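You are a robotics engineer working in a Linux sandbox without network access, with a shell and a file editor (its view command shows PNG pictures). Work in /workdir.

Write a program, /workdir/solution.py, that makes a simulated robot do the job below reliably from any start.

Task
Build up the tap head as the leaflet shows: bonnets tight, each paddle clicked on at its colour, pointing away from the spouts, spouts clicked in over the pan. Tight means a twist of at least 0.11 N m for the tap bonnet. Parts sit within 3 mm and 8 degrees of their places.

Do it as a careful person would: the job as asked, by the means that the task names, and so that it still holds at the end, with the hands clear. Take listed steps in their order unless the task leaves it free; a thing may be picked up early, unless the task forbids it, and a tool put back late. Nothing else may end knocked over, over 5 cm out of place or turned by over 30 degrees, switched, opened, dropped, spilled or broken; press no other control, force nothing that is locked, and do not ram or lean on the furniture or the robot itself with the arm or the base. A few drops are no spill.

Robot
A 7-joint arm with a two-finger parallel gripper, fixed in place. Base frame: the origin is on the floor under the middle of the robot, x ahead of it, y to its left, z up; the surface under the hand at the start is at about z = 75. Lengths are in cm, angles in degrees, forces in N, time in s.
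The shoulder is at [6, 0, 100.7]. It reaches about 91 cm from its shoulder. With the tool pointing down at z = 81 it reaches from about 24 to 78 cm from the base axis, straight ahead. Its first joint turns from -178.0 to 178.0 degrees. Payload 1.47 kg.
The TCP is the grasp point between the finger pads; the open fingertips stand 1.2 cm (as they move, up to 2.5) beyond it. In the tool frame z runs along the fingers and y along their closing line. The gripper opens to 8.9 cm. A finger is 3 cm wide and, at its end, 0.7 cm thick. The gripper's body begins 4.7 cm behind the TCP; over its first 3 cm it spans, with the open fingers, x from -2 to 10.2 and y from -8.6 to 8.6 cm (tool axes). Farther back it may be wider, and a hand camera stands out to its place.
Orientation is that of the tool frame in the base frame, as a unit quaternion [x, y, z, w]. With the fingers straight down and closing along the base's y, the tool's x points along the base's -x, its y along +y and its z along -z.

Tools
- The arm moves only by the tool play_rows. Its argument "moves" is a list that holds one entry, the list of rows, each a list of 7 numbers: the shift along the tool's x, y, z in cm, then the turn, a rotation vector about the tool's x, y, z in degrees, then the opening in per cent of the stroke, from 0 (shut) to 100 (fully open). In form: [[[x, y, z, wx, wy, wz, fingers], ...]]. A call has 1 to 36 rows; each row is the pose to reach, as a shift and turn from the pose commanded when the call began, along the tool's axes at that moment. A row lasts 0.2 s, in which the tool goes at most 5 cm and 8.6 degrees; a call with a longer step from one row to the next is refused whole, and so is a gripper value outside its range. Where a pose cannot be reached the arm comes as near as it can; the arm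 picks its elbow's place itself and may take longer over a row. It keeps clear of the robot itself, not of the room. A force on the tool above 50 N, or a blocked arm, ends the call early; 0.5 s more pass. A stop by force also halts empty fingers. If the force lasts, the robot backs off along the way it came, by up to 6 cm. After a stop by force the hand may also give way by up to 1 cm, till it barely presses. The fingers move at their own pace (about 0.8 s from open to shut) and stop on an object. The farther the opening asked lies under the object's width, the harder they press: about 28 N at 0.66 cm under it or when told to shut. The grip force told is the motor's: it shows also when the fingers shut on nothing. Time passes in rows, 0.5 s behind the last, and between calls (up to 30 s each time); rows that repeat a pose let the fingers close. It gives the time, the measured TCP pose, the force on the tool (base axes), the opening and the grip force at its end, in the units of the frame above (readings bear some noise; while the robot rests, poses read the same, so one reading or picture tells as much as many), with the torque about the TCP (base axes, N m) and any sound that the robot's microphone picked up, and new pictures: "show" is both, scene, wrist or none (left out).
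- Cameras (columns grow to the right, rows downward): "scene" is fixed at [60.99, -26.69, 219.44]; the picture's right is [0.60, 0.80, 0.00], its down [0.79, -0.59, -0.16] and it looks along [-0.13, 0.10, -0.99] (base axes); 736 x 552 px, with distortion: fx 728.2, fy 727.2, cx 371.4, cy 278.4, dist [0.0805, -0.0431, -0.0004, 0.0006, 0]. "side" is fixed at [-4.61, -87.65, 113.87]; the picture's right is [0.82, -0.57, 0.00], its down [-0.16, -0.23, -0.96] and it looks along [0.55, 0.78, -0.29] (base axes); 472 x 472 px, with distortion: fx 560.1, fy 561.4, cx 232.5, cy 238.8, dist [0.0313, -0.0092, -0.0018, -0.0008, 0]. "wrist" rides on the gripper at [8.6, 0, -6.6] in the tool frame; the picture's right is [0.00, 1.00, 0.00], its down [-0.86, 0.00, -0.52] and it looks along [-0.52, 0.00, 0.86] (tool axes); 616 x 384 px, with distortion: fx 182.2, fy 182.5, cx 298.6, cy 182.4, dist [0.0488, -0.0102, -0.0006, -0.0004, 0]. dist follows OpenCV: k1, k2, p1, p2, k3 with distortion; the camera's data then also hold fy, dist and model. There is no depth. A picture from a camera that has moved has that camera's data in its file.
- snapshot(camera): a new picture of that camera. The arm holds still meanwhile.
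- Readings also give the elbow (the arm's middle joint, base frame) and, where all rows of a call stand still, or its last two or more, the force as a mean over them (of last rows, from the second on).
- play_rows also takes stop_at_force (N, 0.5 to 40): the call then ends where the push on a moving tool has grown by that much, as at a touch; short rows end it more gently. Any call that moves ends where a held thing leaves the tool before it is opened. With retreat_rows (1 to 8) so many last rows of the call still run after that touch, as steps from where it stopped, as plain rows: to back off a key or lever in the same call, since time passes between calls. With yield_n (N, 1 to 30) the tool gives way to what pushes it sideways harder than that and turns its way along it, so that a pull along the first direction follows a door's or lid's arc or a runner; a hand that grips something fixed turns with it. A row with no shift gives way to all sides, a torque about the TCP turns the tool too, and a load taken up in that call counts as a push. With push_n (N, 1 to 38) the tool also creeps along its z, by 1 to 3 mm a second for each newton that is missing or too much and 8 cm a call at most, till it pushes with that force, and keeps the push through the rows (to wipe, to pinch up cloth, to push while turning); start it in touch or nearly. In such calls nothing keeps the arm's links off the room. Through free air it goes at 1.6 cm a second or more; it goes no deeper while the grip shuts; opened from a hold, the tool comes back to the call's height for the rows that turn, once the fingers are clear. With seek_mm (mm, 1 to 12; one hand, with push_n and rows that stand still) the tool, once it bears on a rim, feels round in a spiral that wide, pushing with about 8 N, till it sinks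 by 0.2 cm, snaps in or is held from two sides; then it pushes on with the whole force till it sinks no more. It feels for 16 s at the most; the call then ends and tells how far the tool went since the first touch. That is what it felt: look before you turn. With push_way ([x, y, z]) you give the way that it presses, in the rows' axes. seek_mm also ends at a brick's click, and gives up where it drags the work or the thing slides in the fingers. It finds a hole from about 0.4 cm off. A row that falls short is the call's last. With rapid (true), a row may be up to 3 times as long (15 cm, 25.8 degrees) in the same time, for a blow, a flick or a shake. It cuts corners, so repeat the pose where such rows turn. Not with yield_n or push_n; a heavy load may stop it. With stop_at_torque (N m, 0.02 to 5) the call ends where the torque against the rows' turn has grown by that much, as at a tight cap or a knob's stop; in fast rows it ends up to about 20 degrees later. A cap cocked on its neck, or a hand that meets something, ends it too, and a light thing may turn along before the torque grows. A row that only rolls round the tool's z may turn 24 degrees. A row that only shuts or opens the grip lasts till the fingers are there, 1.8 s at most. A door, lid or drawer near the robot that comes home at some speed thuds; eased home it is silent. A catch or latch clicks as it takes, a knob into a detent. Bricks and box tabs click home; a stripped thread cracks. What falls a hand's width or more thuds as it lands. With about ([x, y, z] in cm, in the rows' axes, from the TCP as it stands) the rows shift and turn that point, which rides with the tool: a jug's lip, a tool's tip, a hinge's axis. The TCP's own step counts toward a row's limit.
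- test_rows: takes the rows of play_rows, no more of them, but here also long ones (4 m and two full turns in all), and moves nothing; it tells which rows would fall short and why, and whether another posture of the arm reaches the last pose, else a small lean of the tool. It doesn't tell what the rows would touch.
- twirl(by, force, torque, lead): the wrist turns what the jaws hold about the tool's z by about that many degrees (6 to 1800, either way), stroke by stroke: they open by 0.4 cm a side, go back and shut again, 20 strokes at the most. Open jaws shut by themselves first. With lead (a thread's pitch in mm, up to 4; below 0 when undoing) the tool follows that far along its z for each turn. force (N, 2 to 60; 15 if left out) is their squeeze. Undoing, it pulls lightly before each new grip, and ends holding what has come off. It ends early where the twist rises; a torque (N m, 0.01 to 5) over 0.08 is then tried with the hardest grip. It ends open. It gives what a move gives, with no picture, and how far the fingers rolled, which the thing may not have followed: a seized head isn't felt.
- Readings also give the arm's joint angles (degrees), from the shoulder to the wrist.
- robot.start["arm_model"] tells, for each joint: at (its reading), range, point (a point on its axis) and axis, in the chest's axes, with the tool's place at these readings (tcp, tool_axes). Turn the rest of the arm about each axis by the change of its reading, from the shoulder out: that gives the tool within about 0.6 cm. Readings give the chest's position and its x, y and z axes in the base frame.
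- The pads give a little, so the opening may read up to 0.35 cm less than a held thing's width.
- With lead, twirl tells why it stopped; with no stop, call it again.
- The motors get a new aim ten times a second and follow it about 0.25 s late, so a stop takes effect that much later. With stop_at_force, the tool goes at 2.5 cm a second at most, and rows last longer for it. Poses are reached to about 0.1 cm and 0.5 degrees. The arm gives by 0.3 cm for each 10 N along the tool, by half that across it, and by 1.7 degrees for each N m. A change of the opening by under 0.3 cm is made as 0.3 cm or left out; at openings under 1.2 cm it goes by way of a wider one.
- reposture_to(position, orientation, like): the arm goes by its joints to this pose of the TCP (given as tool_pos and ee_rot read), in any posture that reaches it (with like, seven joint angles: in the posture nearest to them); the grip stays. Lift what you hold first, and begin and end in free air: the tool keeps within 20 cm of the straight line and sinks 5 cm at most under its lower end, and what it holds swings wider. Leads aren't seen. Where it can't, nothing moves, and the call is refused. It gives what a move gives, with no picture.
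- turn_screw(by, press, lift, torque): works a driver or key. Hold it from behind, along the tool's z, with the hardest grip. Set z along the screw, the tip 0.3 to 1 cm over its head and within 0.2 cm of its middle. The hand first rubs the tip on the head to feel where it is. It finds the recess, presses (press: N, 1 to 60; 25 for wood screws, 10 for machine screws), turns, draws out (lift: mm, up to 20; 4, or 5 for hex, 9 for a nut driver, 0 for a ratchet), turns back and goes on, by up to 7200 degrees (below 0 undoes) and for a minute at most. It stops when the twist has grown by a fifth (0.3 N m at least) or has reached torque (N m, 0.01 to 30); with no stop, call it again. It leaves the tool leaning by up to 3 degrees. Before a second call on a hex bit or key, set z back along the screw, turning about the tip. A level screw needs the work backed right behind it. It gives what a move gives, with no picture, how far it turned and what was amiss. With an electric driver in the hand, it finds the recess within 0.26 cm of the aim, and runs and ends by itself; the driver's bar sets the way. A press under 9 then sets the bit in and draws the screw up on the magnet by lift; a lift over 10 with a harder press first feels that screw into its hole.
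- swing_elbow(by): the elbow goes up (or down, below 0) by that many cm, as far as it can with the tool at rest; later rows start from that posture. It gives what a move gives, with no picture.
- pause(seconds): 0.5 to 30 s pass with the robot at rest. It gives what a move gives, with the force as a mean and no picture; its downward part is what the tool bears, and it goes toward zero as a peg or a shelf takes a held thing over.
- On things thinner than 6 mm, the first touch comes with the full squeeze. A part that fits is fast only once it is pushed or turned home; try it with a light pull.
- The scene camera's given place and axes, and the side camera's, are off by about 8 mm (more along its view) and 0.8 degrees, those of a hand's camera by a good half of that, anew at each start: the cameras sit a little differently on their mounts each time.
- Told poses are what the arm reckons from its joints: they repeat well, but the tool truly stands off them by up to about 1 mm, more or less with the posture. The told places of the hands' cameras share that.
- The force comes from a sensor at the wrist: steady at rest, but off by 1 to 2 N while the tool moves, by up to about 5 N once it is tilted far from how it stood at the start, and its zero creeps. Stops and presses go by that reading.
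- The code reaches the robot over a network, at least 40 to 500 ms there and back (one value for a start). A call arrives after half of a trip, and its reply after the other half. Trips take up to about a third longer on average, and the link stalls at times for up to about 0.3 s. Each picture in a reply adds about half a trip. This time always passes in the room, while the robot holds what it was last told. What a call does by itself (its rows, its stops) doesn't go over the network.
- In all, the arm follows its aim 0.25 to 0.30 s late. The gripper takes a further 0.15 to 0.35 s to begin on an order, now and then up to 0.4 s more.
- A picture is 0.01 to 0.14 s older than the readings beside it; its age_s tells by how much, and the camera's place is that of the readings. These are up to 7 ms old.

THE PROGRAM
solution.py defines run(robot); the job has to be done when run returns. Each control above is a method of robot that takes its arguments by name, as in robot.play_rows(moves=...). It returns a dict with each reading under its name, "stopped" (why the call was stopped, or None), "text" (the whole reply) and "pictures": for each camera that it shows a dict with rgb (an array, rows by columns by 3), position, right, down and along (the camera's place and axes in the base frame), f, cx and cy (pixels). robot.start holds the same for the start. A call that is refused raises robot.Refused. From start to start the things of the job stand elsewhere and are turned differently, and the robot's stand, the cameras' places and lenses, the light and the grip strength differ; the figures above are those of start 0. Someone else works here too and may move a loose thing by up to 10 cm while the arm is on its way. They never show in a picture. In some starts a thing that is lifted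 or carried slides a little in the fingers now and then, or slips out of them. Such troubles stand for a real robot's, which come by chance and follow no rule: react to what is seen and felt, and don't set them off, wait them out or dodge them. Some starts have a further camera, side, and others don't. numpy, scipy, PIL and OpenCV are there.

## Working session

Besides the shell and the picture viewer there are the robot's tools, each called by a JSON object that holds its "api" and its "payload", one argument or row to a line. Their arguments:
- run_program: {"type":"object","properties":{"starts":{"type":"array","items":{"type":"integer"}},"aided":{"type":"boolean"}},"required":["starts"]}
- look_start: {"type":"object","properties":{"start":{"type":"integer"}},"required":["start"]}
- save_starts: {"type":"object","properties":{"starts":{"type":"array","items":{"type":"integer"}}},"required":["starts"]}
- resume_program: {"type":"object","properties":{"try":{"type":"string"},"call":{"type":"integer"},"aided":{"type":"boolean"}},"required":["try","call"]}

Start 0 reads:
clock: 0.0
tool_pos: [45.66, -9.53, 109.83]
ee_rot: [0.001, 1.0, 0.001, 0.0]
ft_force: [0.0, 0.0, 0.0]
moment: [0.0, 0.0, 0.0]
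opening: 8.87
grip_force: 0.0
joint angles: [-46.1, -15.4, 27.6, 109.4, 7.2, 84.4, 160.1]
elbow: [5.49, 4.1, 130.2]
chest position: [0.0, -0.01, 100.69]
chest axes: [[1.0, 0.0004, 0.0], [-0.0004, 1.0, 0.0], [0.0, 0.0, 1.0]]
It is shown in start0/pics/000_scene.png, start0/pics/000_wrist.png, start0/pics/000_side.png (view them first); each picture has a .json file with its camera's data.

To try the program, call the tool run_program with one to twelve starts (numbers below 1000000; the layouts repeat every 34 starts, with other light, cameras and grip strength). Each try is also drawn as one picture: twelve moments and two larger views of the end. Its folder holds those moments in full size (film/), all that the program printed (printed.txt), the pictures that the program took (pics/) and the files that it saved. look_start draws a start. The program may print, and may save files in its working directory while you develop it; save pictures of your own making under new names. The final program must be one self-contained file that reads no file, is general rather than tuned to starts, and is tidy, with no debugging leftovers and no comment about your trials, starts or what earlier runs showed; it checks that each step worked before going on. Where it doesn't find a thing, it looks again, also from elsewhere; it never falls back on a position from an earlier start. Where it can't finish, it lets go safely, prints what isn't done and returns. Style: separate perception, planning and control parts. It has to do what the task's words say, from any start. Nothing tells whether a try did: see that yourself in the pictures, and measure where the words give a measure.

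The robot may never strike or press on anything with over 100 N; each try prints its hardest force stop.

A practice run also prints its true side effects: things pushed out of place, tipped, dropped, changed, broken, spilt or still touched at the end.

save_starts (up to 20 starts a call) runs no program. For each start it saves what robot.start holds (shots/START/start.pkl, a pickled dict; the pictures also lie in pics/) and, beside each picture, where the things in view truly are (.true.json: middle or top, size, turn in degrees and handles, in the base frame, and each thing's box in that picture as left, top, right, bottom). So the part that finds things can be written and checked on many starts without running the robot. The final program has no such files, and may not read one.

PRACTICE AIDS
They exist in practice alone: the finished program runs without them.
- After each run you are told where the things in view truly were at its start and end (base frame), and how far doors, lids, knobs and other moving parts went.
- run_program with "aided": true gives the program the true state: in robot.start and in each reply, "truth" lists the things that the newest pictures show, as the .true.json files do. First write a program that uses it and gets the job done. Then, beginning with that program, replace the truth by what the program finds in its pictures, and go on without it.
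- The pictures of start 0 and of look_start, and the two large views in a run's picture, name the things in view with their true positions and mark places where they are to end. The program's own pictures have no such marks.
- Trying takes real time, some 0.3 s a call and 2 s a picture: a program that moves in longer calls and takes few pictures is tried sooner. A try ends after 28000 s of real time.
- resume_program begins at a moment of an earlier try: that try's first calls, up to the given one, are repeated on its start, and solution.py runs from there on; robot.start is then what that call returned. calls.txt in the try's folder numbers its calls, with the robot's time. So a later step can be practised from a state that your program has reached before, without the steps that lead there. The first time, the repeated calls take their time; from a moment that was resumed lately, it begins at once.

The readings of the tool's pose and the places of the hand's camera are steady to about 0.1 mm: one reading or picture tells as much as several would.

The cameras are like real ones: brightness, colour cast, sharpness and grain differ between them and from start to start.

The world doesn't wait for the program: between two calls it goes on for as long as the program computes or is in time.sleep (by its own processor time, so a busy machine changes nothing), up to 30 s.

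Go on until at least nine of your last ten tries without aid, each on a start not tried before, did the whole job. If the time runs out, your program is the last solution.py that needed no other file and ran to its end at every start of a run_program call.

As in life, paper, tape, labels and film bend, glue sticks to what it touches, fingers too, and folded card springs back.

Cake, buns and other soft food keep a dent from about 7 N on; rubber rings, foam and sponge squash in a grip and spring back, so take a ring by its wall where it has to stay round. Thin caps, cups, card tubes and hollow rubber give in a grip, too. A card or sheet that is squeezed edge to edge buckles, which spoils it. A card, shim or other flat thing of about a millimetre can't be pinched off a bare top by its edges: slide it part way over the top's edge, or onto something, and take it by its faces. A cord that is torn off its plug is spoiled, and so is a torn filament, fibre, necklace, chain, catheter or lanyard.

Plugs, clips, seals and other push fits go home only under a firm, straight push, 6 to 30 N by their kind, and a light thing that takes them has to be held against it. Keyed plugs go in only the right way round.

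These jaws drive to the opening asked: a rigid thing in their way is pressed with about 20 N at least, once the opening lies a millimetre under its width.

```bash
cd /workdir; ls -laR . | head -50; for f in start0/pics/*.json; do echo $f; cat $f; echo; done; nproc; free -g; python3 -c "import cv2, scipy, numpy; print(cv2.__version__, scipy.__version__, numpy.__version__)"; python3 --version; pip list 2>/dev/null
```

```text
.:
total 16
drwxr-xr-x  4 agent agent 4096 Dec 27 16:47 .
drwxr-xr-x 22 root  root  4096 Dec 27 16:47 ..
drwxr-xr-x  2 agent agent 4096 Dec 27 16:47 pics
drwxr-xr-x  3 agent agent 4096 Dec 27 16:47 start0

./pics:
total 8
drwxr-xr-x 2 agent agent 4096 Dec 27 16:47 .
drwxr-xr-x 4 agent agent 4096 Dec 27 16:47 ..

./start0:
total 12
drwxr-xr-x 3 agent agent 4096 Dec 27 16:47 .
drwxr-xr-x 4 agent agent 4096 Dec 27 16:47 ..
drwxr-xr-x 2 agent agent 4096 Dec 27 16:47 pics

./start0/pics:
total 1328
drwxr-xr-x 2 agent agent   4096 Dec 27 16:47 .
drwxr-xr-x 3 agent agent   4096 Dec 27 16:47 ..
-rw-r--r-- 1 agent agent    275 Jan  1  1970 000_scene.json
-rw-r--r-- 1 agent agent 671414 Jan  1  1970 000_scene.png
-rw-r--r-- 1 agent agent    277 Jan  1  1970 000_side.json
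-rw-r--r-- 1 agent agent 338793 Jan  1  1970 000_side.png
-rw-r--r-- 1 agent agent    267 Jan  1  1970 000_wrist.json
-rw-r--r-- 1 agent agent 327657 Jan  1  1970 000_wrist.png
start0/pics/000_scene.json
{"position": [60.99, -26.69, 219.44], "right": [0.6015, 0.7989, 0.0], "down": [0.7883, -0.5936, -0.1618], "along": [-0.1292, 0.0973, -0.9868], "f": 728.2, "cx": 371.4, "cy": 278.4, "fy": 727.2, "dist": [0.0805, -0.0431, -0.0004, 0.0006, 0], "model": "radial", "age_s": 0.114}
start0/pics/000_side.json
{"position": [-4.61, -87.65, 113.87], "right": [0.8184, -0.5747, 0.0], "down": [-0.1645, -0.2343, -0.9582], "along": [0.5506, 0.7841, -0.2863], "f": 560.1, "cx": 232.5, "cy": 238.8, "fy": 561.4, "dist": [0.0313, -0.0092, -0.0018, -0.0008, 0], "model": "radial", "age_s": 0.103}
start0/pics/000_wrist.json
{"position": [37.0, -9.47, 116.45], "right": [0.0016, 1.0, 0.0009], "down": [0.856, -0.0018, 0.5171], "along": [0.5171, -0.0, -0.856], "f": 182.2, "cx": 298.6, "cy": 182.4, "fy": 182.5, "dist": [0.0488, -0.0102, -0.0006, -0.0004, 0], "model": "radial", "age_s": 0.03}
2
               total        used        free      shared  buff/cache   available
Mem:               3           0           3           0           0           3
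Swap:              0           0           0
4.12.0 1.16.1 2.3.5
Python 3.13.15
```

View /workdir/start0/pics/000_scene.png

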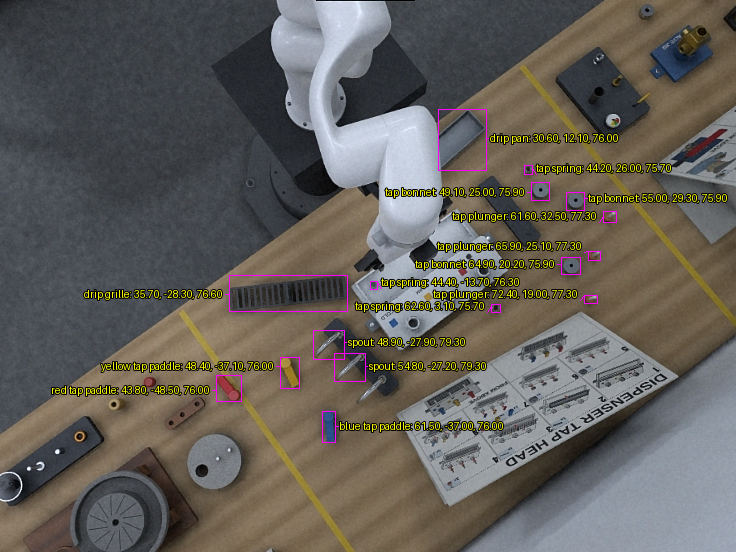

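View /workdir/start0/pics/000_wrist.png

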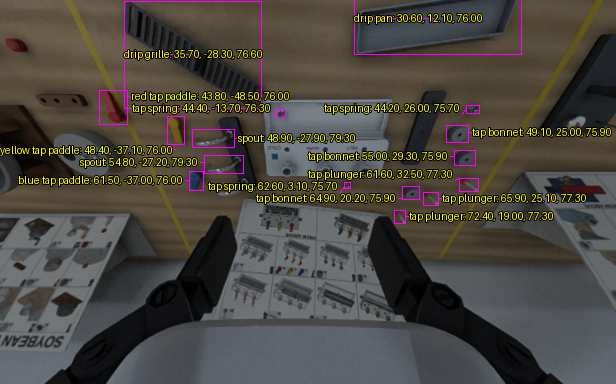

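View /workdir/start0/pics/000_side.png

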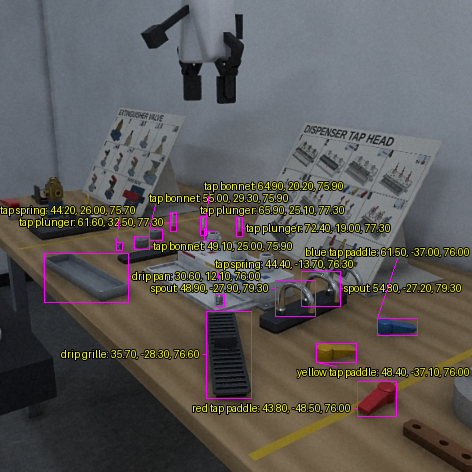

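{"api": "save_starts", "payload": {
  "starts": [0,1,2,3,4,5,6,7,8,9,10,11,12,13,14,15,16,17,18,19]
}}

```text
shots/0: start.pkl, pics/000_scene.true.json, pics/000_wrist.true.json, pics/000_side.true.json
shots/1: start.pkl, pics/000_scene.true.json, pics/000_wrist.true.json, pics/000_side.true.json
shots/2: start.pkl, pics/000_scene.true.json, pics/000_wrist.true.json, pics/000_side.true.json
shots/3: start.pkl, pics/000_scene.true.json, pics/000_wrist.true.json, pics/000_side.true.json
shots/4: start.pkl, pics/000_scene.true.json, pics/000_wrist.true.json, pics/000_side.true.json
shots/5: start.pkl, pics/000_scene.true.json, pics/000_wrist.true.json, pics/000_side.true.json
shots/6: start.pkl, pics/000_scene.true.json, pics/000_wrist.true.json, pics/000_side.true.json
shots/7: start.pkl, pics/000_scene.true.json, pics/000_wrist.true.json, pics/000_side.true.json
shots/8: start.pkl, pics/000_scene.true.json, pics/000_wrist.true.json, pics/000_side.true.json
shots/9: start.pkl, pics/000_scene.true.json, pics/000_wrist.true.json, pics/000_side.true.json
shots/10: start.pkl, pics/000_scene.true.json, pics/000_wrist.true.json, pics/000_side.true.json
shots/11: start.pkl, pics/000_scene.true.json, pics/000_wrist.true.json, pics/000_side.true.json
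shots/12: start.pkl, pics/000_scene.true.json, pics/000_wrist.true.json, pics/000_side.true.json
shots/13: start.pkl, pics/000_scene.true.json, pics/000_wrist.true.json, pics/000_side.true.json
shots/14: start.pkl, pics/000_scene.true.json, pics/000_wrist.true.json, pics/000_side.true.json
shots/15: start.pkl, pics/000_scene.true.json, pics/000_wrist.true.json, pics/000_side.true.json
shots/16: start.pkl, pics/000_scene.true.json, pics/000_wrist.true.json, pics/000_side.true.json
shots/17: start.pkl, pics/000_scene.true.json, pics/000_wrist.true.json, pics/000_side.true.json
shots/18: start.pkl, pics/000_scene.true.json, pics/000_wrist.true.json, pics/000_side.true.json
shots/19: start.pkl, pics/000_scene.true.json, pics/000_wrist.true.json, pics/000_side.true.json
```

{"api": "save_starts", "payload": {
  "starts": [20,21,22,23,24,25,26,27,28,29,30,31,32,33]
}}

```text
shots/20: start.pkl, pics/000_scene.true.json, pics/000_wrist.true.json, pics/000_side.true.json
shots/21: start.pkl, pics/000_scene.true.json, pics/000_wrist.true.json, pics/000_side.true.json
shots/22: start.pkl, pics/000_scene.true.json, pics/000_wrist.true.json, pics/000_side.true.json
shots/23: start.pkl, pics/000_scene.true.json, pics/000_wrist.true.json, pics/000_side.true.json
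shots/24: start.pkl, pics/000_scene.true.json, pics/000_wrist.true.json, pics/000_side.true.json
shots/25: start.pkl, pics/000_scene.true.json, pics/000_wrist.true.json, pics/000_side.true.json
shots/26: start.pkl, pics/000_scene.true.json, pics/000_wrist.true.json, pics/000_side.true.json
shots/27: start.pkl, pics/000_scene.true.json, pics/000_wrist.true.json, pics/000_side.true.json
shots/28: start.pkl, pics/000_scene.true.json, pics/000_wrist.true.json, pics/000_side.true.json
shots/29: start.pkl, pics/000_scene.true.json, pics/000_wrist.true.json, pics/000_side.true.json
shots/30: start.pkl, pics/000_scene.true.json, pics/000_wrist.true.json, pics/000_side.true.json
shots/31: start.pkl, pics/000_scene.true.json, pics/000_wrist.true.json, pics/000_side.true.json
shots/32: start.pkl, pics/000_scene.true.json, pics/000_wrist.true.json, pics/000_side.true.json
shots/33: start.pkl, pics/000_scene.true.json, pics/000_wrist.true.json, pics/000_side.true.json
```

```bash
cd /workdir; ls -R shots/0; cat shots/0/pics/000_scene.true.json; echo; python3 -c "
import pickle
s=pickle.load(open('shots/0/start.pkl','rb'))
for k,v in s.items():
    if k=='pictures':
        for c,p in v.items():
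            print(c,{a:(b if a!='rgb' else b.shape) for a,b in p.items()})
    else: print(k,v)
"
```

```text
shots/0:
pics
start.pkl

shots/0/pics:
000_scene.json
000_scene.png
000_scene.true.json
000_side.json
000_side.png
000_side.true.json
000_wrist.json
000_wrist.png
000_wrist.true.json
{"time_s": 0.0, "things": [{"name": "drip pan", "centre": [30.6, 12.1, 76.0], "size": [24.0, 5.6, 2.0], "yaw": -85.0, "tilt": 0, "foot_top_z": [75.0, 77.0], "box": [438, 109, 486, 170]}, {"name": "drip grille", "centre": [35.7, -28.3, 76.6], "size": [23.1, 4.7, 3.2], "yaw": -120.0, "tilt": 0, "foot_top_z": [75.0, 78.2], "box": [229, 275, 347, 311]}, {"name": "tap plunger", "centre": [65.9, 25.1, 77.3], "size": [1.6, 1.6, 4.6], "yaw": -10.0, "tilt": 0, "foot_top_z": [75.0, 79.6], "box": [588, 251, 600, 260]}, {"name": "tap spring", "centre": [62.6, 3.1, 75.7], "size": [1.4, 1.4, 1.5], "yaw": -145.0, "tilt": 0, "foot_top_z": [75.0, 76.5], "box": [491, 304, 500, 312]}, {"name": "tap plunger", "centre": [61.6, 32.5, 77.3], "size": [1.6, 1.6, 4.6], "yaw": -111.0, "tilt": 0, "foot_top_z": [75.0, 79.6], "box": [603, 211, 616, 222]}, {"name": "tap spring", "centre": [44.2, 26.0, 75.7], "size": [1.4, 1.4, 1.5], "yaw": 5.0, "tilt": 0, "foot_top_z": [75.0, 76.5], "box": [524, 165, 532, 174]}, {"name": "tap plunger", "centre": [72.4, 19.0, 77.3], "size": [1.6, 1.6, 4.6], "yaw": -155.0, "tilt": 0, "foot_top_z": [75.0, 79.6], "box": [584, 295, 597, 303]}, {"name": "tap spring", "centre": [44.4, -13.7, 76.3], "size": [1.4, 1.4, 1.5], "yaw": 55.0, "tilt": 0, "foot_top_z": [75.6, 77.1], "box": [370, 281, 377, 289]}, {"name": "tap bonnet", "centre": [49.1, 25.0, 75.9], "size": [3.1, 3.1, 1.8], "yaw": -164.0, "tilt": 0, "foot_top_z": [75.0, 76.8], "box": [531, 182, 549, 200]}, {"name": "red tap paddle",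 "centre": [43.8, -48.5, 76.0], "size": [2.2, 5.9, 1.9], "yaw": 95.0, "tilt": 0, "foot_top_z": [75.0, 76.9], "box": [216, 375, 241, 401]}, {"name": "spout", "centre": [48.9, -27.9, 79.3], "size": [1.6, 7.3, 7.9], "yaw": 7.0, "tilt": 3, "foot_top_z": [75.1, 83.4], "box": [313, 330, 344, 359]}, {"name": "tap bonnet", "centre": [55.0, 29.3, 75.9], "size": [3.1, 3.1, 1.8], "yaw": 49.0, "tilt": 0, "foot_top_z": [75.0, 76.8], "box": [566, 192, 584, 210]}, {"name": "yellow tap paddle", "centre": [48.4, -37.1, 76.0], "size": [2.2, 5.9, 1.9], "yaw": -102.0, "tilt": 0, "foot_top_z": [75.0, 76.9], "box": [280, 357, 299, 388]}, {"name": "spout", "centre": [54.8, -27.2, 79.3], "size": [1.6, 7.3, 7.9], "yaw": 7.0, "tilt": 3, "foot_top_z": [75.1, 83.4], "box": [334, 353, 365, 381]}, {"name": "tap bonnet", "centre": [64.9, 20.2, 75.9], "size": [3.1, 3.1, 1.8], "yaw": -166.0, "tilt": 0, "foot_top_z": [75.0, 76.8], "box": [561, 257, 580, 274]}, {"name": "blue tap paddle", "centre": [61.5, -37.0, 76.0], "size": [2.2, 5.9, 1.9], "yaw": -120.0, "tilt": 0, "foot_top_z": [75.0, 76.9], "box": [322, 411, 335, 442]}]}
stopped None
text clock: 0.0
tool_pos: [45.66, -9.53, 109.83]
ee_rot: [0.001, 1.0, 0.001, 0.0]
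ft_force: [0.0, 0.0, 0.0]
moment: [0.0, 0.0, 0.0]
opening: 8.87
grip_force: 0.0
joint angles: [-46.1, -15.4, 27.6, 109.4, 7.2, 84.4, 160.1]
elbow: [5.49, 4.1, 130.2]
chest position: [0.0, -0.01, 100.69]
chest axes: [[1.0, 0.0004, 0.0], [-0.0004, 1.0, 0.0], [0.0, 0.0, 1.0]]
clock 0.0
tool_pos [45.66, -9.53, 109.83]
ee_rot [0.001, 1.0, 0.001, 0.0]
ft_force [0.0, 0.0, 0.0]
moment [0.0, 0.0, 0.0]
opening 8.87
grip_force 0.0
joint angles [-46.1, -15.4, 27.6, 109.4, 7.2, 84.4, 160.1]
elbow [5.49, 4.1, 130.2]
chest position [0.0, -0.01, 100.69]
chest axes [[1.0, 0.0004, 0.0], [-0.0004, 1.0, 0.0], [0.0, 0.0, 1.0]]
scene {'position': array([ 60.99, -26.69, 219.44]), 'right': array([0.6015, 0.7989, 0.    ]), 'down': array([ 0.7883, -0.5936, -0.1618]), 'along': array([-0.1292,  0.0973, -0.9868]), 'f': 728.2, 'cx': 371.4, 'cy': 278.4, 'fy': 727.2, 'dist': array([ 0.0805, -0.0431, -0.0004,  0.0006,  0.    ]), 'model': 'radial', 'age_s': 0.114, 'rgb': (552, 736, 3)}
wrist {'position': array([ 37.  ,  -9.47, 116.45]), 'right': array([1.6e-03, 1.0e+00, 9.0e-04]), 'down': array([ 0.856 , -0.0018,  0.5171]), 'along': array([ 0.5171, -0.    , -0.856 ]), 'f': 182.2, 'cx': 298.6, 'cy': 182.4, 'fy': 182.5, 'dist': array([ 0.0488, -0.0102, -0.0006, -0.0004,  0.    ]), 'model': 'radial', 'age_s': 0.03, 'rgb': (384, 616, 3)}
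side {'position': array([ -4.61, -87.65, 113.87]), 'right': array([ 0.8184, -0.5747,  0.    ]), 'down': array([-0.1645, -0.2343, -0.9582]), 'along': array([ 0.5506,  0.7841, -0.2863]), 'f': 560.1, 'cx': 232.5, 'cy': 238.8, 'fy': 561.4, 'dist': array([ 0.0313, -0.0092, -0.0018, -0.0008,  0.    ]), 'model': 'radial', 'age_s': 0.103, 'rgb': (472, 472, 3)}
arm_model {'at': [-46.14, -15.43, 27.62, 109.38, 7.24, 84.42, 160.07], 'range': [[-175.0, 175.0], [-116.0, 118.0], [-175.0, 175.0], [-3.0, 181.0], [-175.0, 175.0], [-95.0, 178.0], [-175.0, 175.0]], 'point': [[6.0, 0.0, 0.0], [6.0, 0.0, 0.0], [0.6, 5.62, 28.24], [5.46, 4.07, 29.48], [38.51, -6.98, 33.8], [38.51, -6.98, 33.8], [45.65, -9.57, 24.09]], 'axis': [[0.0, 0.0, 1.0], [0.721, 0.6929, 0.0], [-0.1843, 0.1918, 0.964], [0.3292, 0.9362, -0.1233], [0.9348, -0.3416, -0.0975], [0.3434, 0.9392, 0.0021], [0.0005, 0.002, -1.0]], 'slides': [False, False, False, False, False, False, False], 'tcp': [45.66, -9.54, 9.11], 'tool_axes': [[-1.0, 0.0026, -0.0005], [0.0026, 1.0, 0.0021], [0.0005, 0.002, -1.0]]}
```

```bash
cd /workdir; cat > /tmp/up.py <<'E'
import sys
from PIL import Image
# up.py in out scale [l t r b]
im=Image.open(sys.argv[1]).convert('RGB')
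s=float(sys.argv[3])
if len(sys.argv)>4: im=im.crop(tuple(int(a) for a in sys.argv[4:8]))
im=im.resize((int(im.width*s),int(im.height*s)),Image.BICUBIC)
im.save(sys.argv[2])
E
mkdir -p v; python3 /tmp/up.py shots/0/pics/000_scene.png v/a.png 3 200 90 700 520; python3 /tmp/up.py shots/0/pics/000_side.png v/b.png 3.3 30 100 472 440;  python3 /tmp/up.py shots/0/pics/000_wrist.png v/c.png 3.5 90 0 530 330
```

```text
(no output)
```

View /workdir/v/a.png

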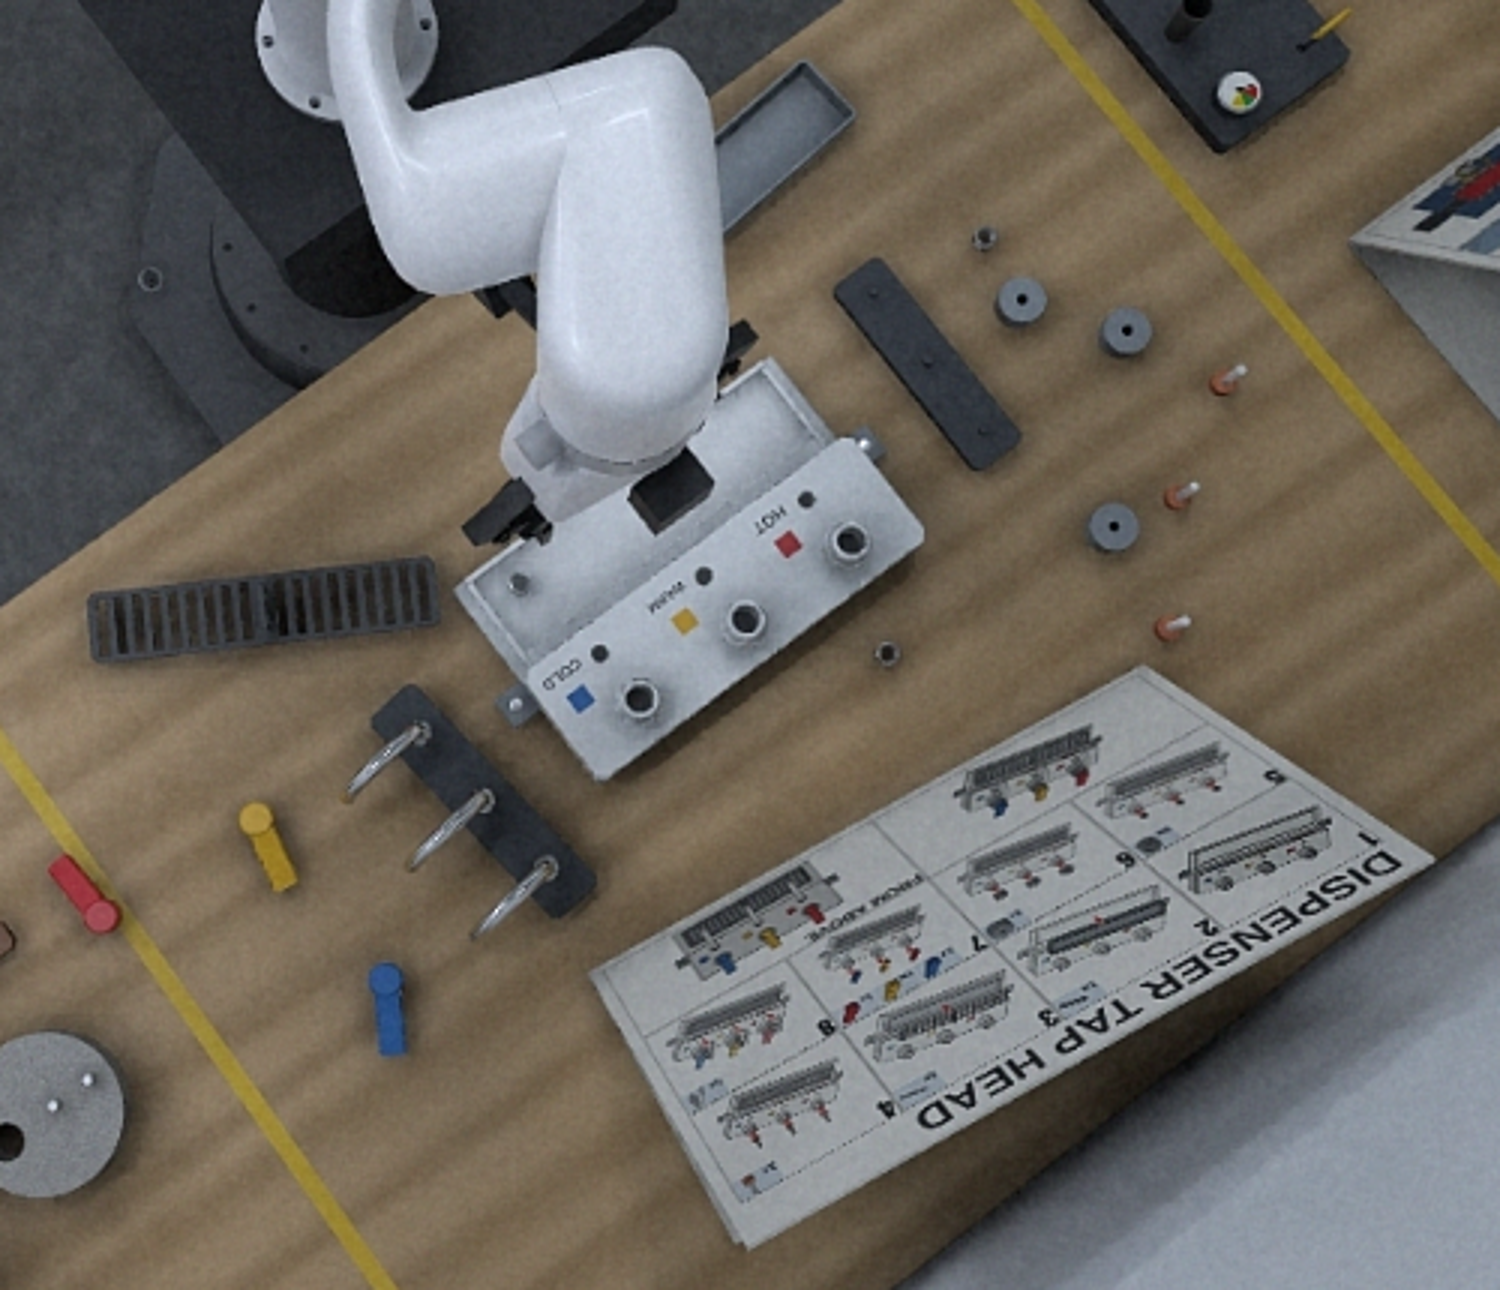

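View /workdir/v/b.png

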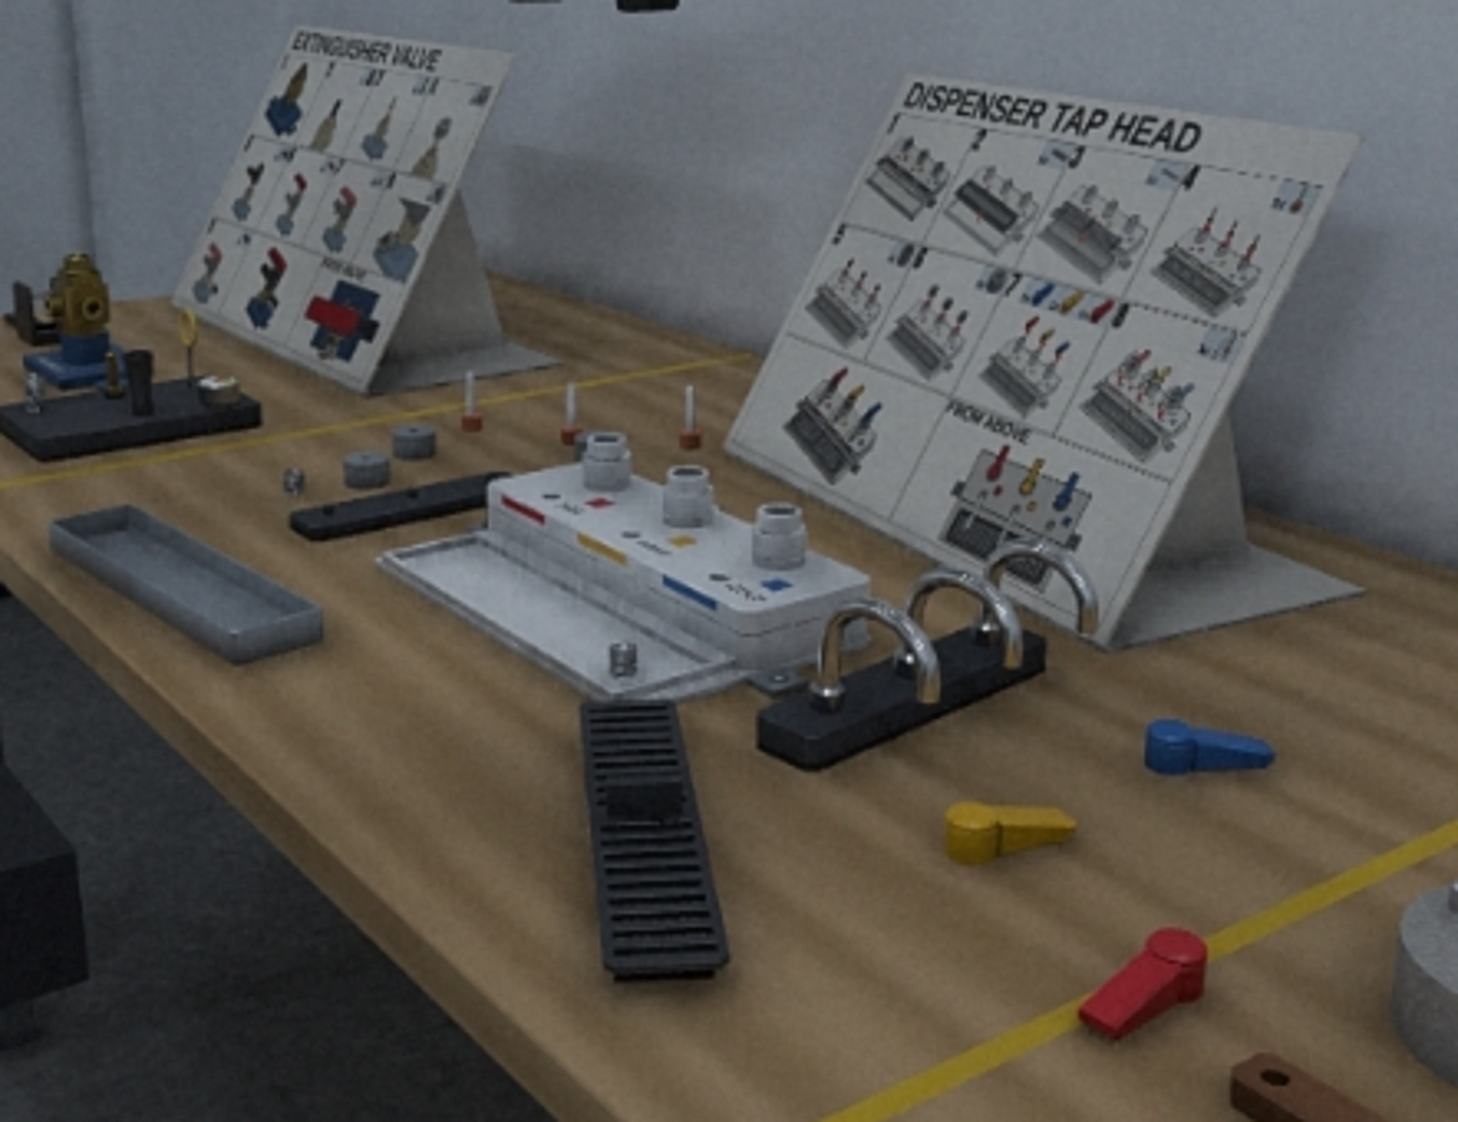

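View /workdir/v/c.png

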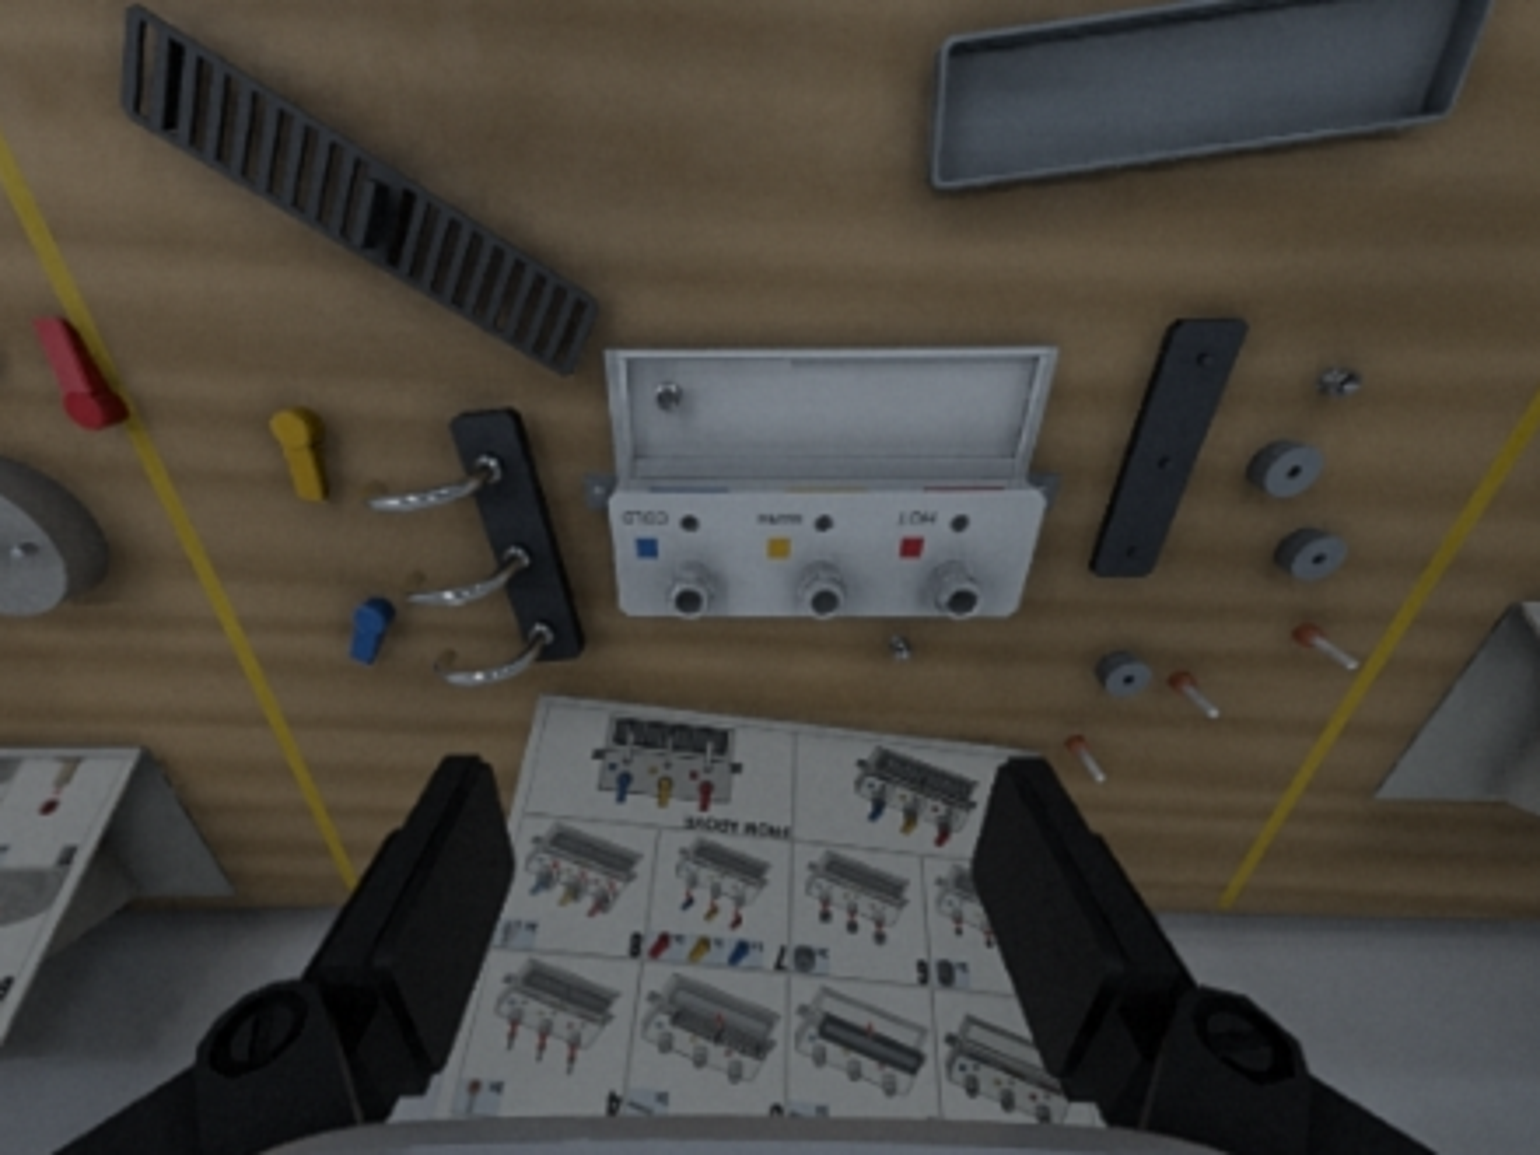

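```bash
cd /workdir; cat > /tmp/tr.py <<'E'
import json,glob,pickle,sys
for s in range(34):
    th={}
    for c in ['scene','wrist','side']:
        try: d=json.load(open(f'shots/{s}/pics/000_{c}.true.json'))
        except: continue
        for t in d['things']:
            th[(t['name'],tuple(t['centre']))]=t
    st=pickle.load(open(f'shots/{s}/start.pkl','rb'))
    print('==',s,st['tool_pos'],st['ee_rot'],st['chest position'],list(st['pictures']))
    by={}
    for (n,c),t in sorted(th.items()):
        by.setdefault(n,[]).append(f"{c[0]:.0f},{c[1]:.0f},{c[2]:.1f}/{t['yaw']:.0f}"+(f"/t{t['tilt']}" if t['tilt'] else ''))
    if s<int(sys.argv[1]):
      for n,v in by.items(): print('  ',n,' | '.join(v))
E
python3 /tmp/tr.py 8
```

```text
== 0 [45.66, -9.53, 109.83] [0.001, 1.0, 0.001, 0.0] [0.0, -0.01, 100.69] ['scene', 'wrist', 'side']
   blue tap paddle 62,-37,76.0/-120
   drip grille 36,-28,76.6/-120
   drip pan 31,12,76.0/-85
   red tap paddle 44,-48,76.0/95
   spout 49,-28,79.3/7/t3 | 55,-27,79.3/7/t3
   tap bonnet 49,25,75.9/-164 | 55,29,75.9/49 | 65,20,75.9/-166
   tap plunger 62,32,77.3/-111 | 66,25,77.3/-10 | 72,19,77.3/-155
   tap spring 44,26,75.7/5 | 44,-14,76.3/55 | 63,3,75.7/-145
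   yellow tap paddle 48,-37,76.0/-102
== 1 [44.8, 17.49, 107.65] [0.0, 1.0, -0.001, 0.002] [0.01, 0.0, 100.69] ['scene', 'wrist', 'side']
   blue tap paddle 46,-24,76.0/134
   drip grille 28,1,76.6/89
   drip pan 28,27,76.0/-101
   red tap paddle 36,-14,76.0/-73
   spout 48,-13,79.3/22/t3 | 54,-10,79.3/22/t3
   tap bonnet 25,46,75.9/42 | 46,53,75.9/-16 | 58,26,75.9/-141
   tap plunger 48,41,77.3/-121 | 56,20,77.3/-8 | 57,48,77.3/-93
   tap spring 34,4,75.7/89 | 42,42,75.7/154 | 60,9,75.7/3
   yellow tap paddle 37,-24,76.0/-62
== 2 [41.58, -7.78, 108.96] [-0.002, 1.0, 0.0, 0.001] [-0.01, 0.02, 100.7] ['scene', 'wrist', 'side']
   blue tap paddle 61,-33,76.0/-114
   drip grille 32,-3,76.6/82
   drip pan 30,24,76.0/-89
   red tap paddle 30,-28,76.0/147
   spout 42,-16,79.3/-12/t3 | 48,-17,79.3/-12/t3
   tap bonnet 39,50,75.9/-53 | 56,45,75.9/-167 | 64,46,75.9/-83
   tap plunger 39,23,77.3/105 | 41,40,77.3/-88 | 62,5,77.3/-21
   tap spring 34,41,75.7/-18 | 50,41,75.7/152 | 65,54,75.7/-39
   yellow tap paddle 47,-33,76.0/78
== 3 [44.72, -25.2, 111.74] [-0.001, 1.0, 0.0, 0.0] [-0.01, 0.03, 100.69] ['scene', 'wrist', 'side']
   blue tap paddle 70,-25,76.0/-84
   drip grille 33,-12,76.6/79
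   drip pan 32,19,76.0/-93
   red tap paddle 38,-29,76.0/145
   spout 43,-22,79.3/11/t3 | 49,-21,79.3/11/t3
   tap bonnet 42,44,75.9/141 | 49,37,75.9/113 | 70,41,75.9/-4
   tap plunger 52,32,77.3/-99 | 62,27,77.3/58 | 62,7,77.3/-144
   tap spring 38,19,75.7/64 | 47,49,75.7/89 | 63,-2,75.7/51
   yellow tap paddle 43,-38,76.0/-57
== 4 [41.68, 20.13, 106.39] [0.0, 1.0, 0.0, 0.0] [-0.01, -0.01, 100.7] ['scene', 'wrist', 'side']
   blue tap paddle 53,-33,76.0/-6
   drip grille 32,-7,76.6/123
   drip pan 30,20,76.0/-84
   red tap paddle 28,-29,76.0/-35
   spout 46,-19,79.3/-6/t3 | 52,-20,79.3/-6/t3
   tap bonnet 36,39,75.9/151 | 51,37,75.9/101 | 57,33,75.9/49
   tap plunger 42,39,77.3/111 | 52,46,77.3/155 | 63,19,77.3/77
   tap spring 28,48,75.7/54 | 40,7,76.3/107 | 44,47,75.7/131
   yellow tap paddle 43,-33,76.0/171
== 5 [8.68, 49.24, 111.36] [0.0, 1.0, 0.0, 0.0] [0.01, -0.01, 100.71] ['scene', 'wrist', 'side']
   blue tap paddle 71,43,76.0/162
   drip grille 42,14,76.6/-50
   drip pan 21,40,76.0/131
   red tap paddle 66,23,76.0/164
   spout 53,18,79.3/62/t3 | 56,24,79.3/62/t3
   tap bonnet 12,56,75.9/103 | 14,80,75.9/60 | 22,64,75.9/129
   tap plunger 21,69,77.3/144 | 32,68,77.3/-46 | 47,56,77.3/28
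   tap spring 15,66,75.7/-57 | 46,60,75.7/-175 | 57,49,75.7/44
   yellow tap paddle 73,18,76.0/-87
== 6 [39.14, 1.19, 111.32] [0.001, 1.0, 0.001, 0.001] [0.01, -0.0, 100.7] ['scene', 'wrist', 'side']
   blue tap paddle 76,-18,76.0/-81
   drip grille 35,-11,76.6/-90
   drip pan 35,22,76.0/-88
   red tap paddle 41,-41,76.0/-146
   spout 58,-21,79.3/36/t3 | 62,-17,79.3/36/t3
   tap bonnet 46,40,75.9/64 | 59,46,75.9/-107 | 65,31,75.9/100
   tap plunger 38,41,77.3/134 | 56,38,77.3/-64 | 70,17,77.3/-148
   tap spring 44,12,75.7/-54 | 52,16,76.3/106 | 52,38,75.7/49
   yellow tap paddle 61,-33,76.0/-168
== 7 [35.56, 19.64, 109.6] [0.0, 1.0, 0.0, 0.0] [0.01, 0.0, 100.72] ['scene', 'wrist', 'side']
   blue tap paddle 63,-40,76.0/-171
   drip grille 32,-21,76.6/-80
   drip pan 34,10,76.0/-101
   red tap paddle 37,-38,76.0/-118
   spout 41,-28,79.3/-16/t3 | 46,-30,79.3/-16/t3
   tap bonnet 30,29,75.9/102 | 48,26,75.9/101 | 60,28,75.9/117
   tap plunger 29,34,77.3/146 | 62,-3,77.3/34 | 63,14,77.3/-29
   tap spring 34,34,75.7/103 | 45,4,76.3/-59 | 64,-6,75.7/54
   yellow tap paddle 53,-46,76.0/125
== 8 [16.61, 31.89, 105.05] [0.0, 1.0, 0.001, 0.0] [-0.0, -0.01, 100.71] ['scene', 'wrist', 'side']
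== 9 [40.53, 2.68, 107.69] [0.0, 1.0, 0.0, 0.0] [-0.01, -0.01, 100.69] ['scene', 'wrist', 'side']
== 10 [36.02, 25.77, 109.61] [0.0, 1.0, 0.0, 0.0] [-0.01, 0.0, 100.7] ['scene', 'wrist', 'side']
== 11 [38.8, -5.53, 109.1] [0.0, 1.0, 0.0, 0.0] [-0.01, -0.0, 100.72] ['scene', 'wrist', 'side']
== 12 [40.08, 16.6, 102.66] [-0.001, 1.0, 0.0, 0.001] [-0.01, -0.0, 100.72] ['scene', 'wrist', 'side']
== 13 [33.57, 30.93, 111.91] [-0.001, 1.0, -0.001, -0.001] [0.01, 0.02, 100.7] ['scene', 'wrist', 'side']
== 14 [42.24, 18.06, 106.76] [0.0, 1.0, -0.001, 0.0] [-0.0, 0.01, 100.69] ['scene', 'wrist', 'side']
== 15 [38.46, 25.7, 108.66] [-0.001, 1.0, -0.001, 0.0] [-0.01, -0.01, 100.7] ['scene', 'wrist', 'side']
== 16 [43.46, -26.9, 108.15] [-0.002, 1.0, 0.0, 0.0] [-0.01, 0.01, 100.69] ['scene', 'wrist', 'side']
== 17 [37.59, 11.36, 112.49] [0.0, 1.0, 0.0, 0.0] [0.0, -0.0, 100.71] ['scene', 'wrist', 'side']
== 18 [42.55, 14.51, 104.12] [0.001, 1.0, 0.002, 0.0] [-0.01, -0.0, 100.72] ['scene', 'wrist', 'side']
== 19 [7.31, -49.03, 104.53] [0.0, 1.0, 0.0, 0.0] [0.01, -0.01, 100.71] ['scene', 'wrist', 'side']
== 20 [40.65, 31.59, 110.76] [0.0, 1.0, -0.001, 0.0] [0.0, -0.02, 100.71] ['scene', 'wrist', 'side']
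== 21 [38.4, -15.25, 107.12] [-0.001, 1.0, -0.001, 0.0] [0.01, 0.0, 100.7] ['scene', 'wrist', 'side']
== 22 [35.52, 4.41, 110.59] [0.0, 1.0, -0.001, 0.0] [-0.0, 0.01, 100.69] ['scene', 'wrist', 'side']
== 23 [18.94, -30.53, 110.72] [0.001, 1.0, 0.0, -0.001] [-0.01, 0.0, 100.71] ['scene', 'wrist', 'side']
== 24 [39.19, -0.21, 107.46] [0.0, 1.0, 0.0, 0.0] [-0.0, 0.01, 100.7] ['scene', 'wrist', 'side']
== 25 [44.43, -6.67, 107.61] [0.0, 1.0, 0.0, 0.0] [-0.0, 0.02, 100.7] ['scene', 'wrist', 'side']
== 26 [37.94, -10.16, 109.76] [0.0, 1.0, 0.0, 0.0] [0.0, 0.01, 100.71] ['scene', 'wrist', 'side']
== 27 [40.05, 0.52, 107.95] [0.0, 1.0, 0.0, 0.0] [-0.0, -0.0, 100.71] ['scene', 'wrist', 'side']
== 28 [37.59, -12.08, 108.51] [-0.001, 1.0, 0.0, 0.0] [0.0, -0.01, 100.71] ['scene', 'wrist', 'side']
== 29 [44.11, 0.77, 104.71] [-0.001, 1.0, -0.002, 0.001] [-0.0, 0.01, 100.71] ['scene', 'wrist', 'side']
== 30 [33.38, -29.75, 102.99] [0.0, 1.0, 0.0, 0.0] [-0.01, -0.01, 100.69] ['scene', 'wrist', 'side']
== 31 [37.54, -27.06, 110.15] [-0.001, 1.0, 0.0, 0.0] [-0.01, 0.0, 100.71] ['scene', 'wrist', 'side']
== 32 [41.83, -11.42, 106.5] [0.0, 1.0, 0.0, 0.0] [0.01, -0.0, 100.71] ['scene', 'wrist', 'side']
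== 33 [43.07, 31.54, 106.0] [0.001, 1.0, 0.0, 0.0] [0.02, 0.02, 100.68] ['scene', 'wrist', 'side']
```

```bash
cd /workdir; python3 -c "
from PIL import Image
for k in range(3):
    M=Image.new('RGB',(616*3,300*4))
    for i in range(12):
        s=k*12+i
        if s>33: break
        im=Image.open(f'shots/{s}/pics/000_wrist.png').crop((0,0,616,300))
        M.paste(im,((i%3)*616,(i//3)*300))
    M.save(f'v/m{k}.png')
"
```

```text
(no output)
```

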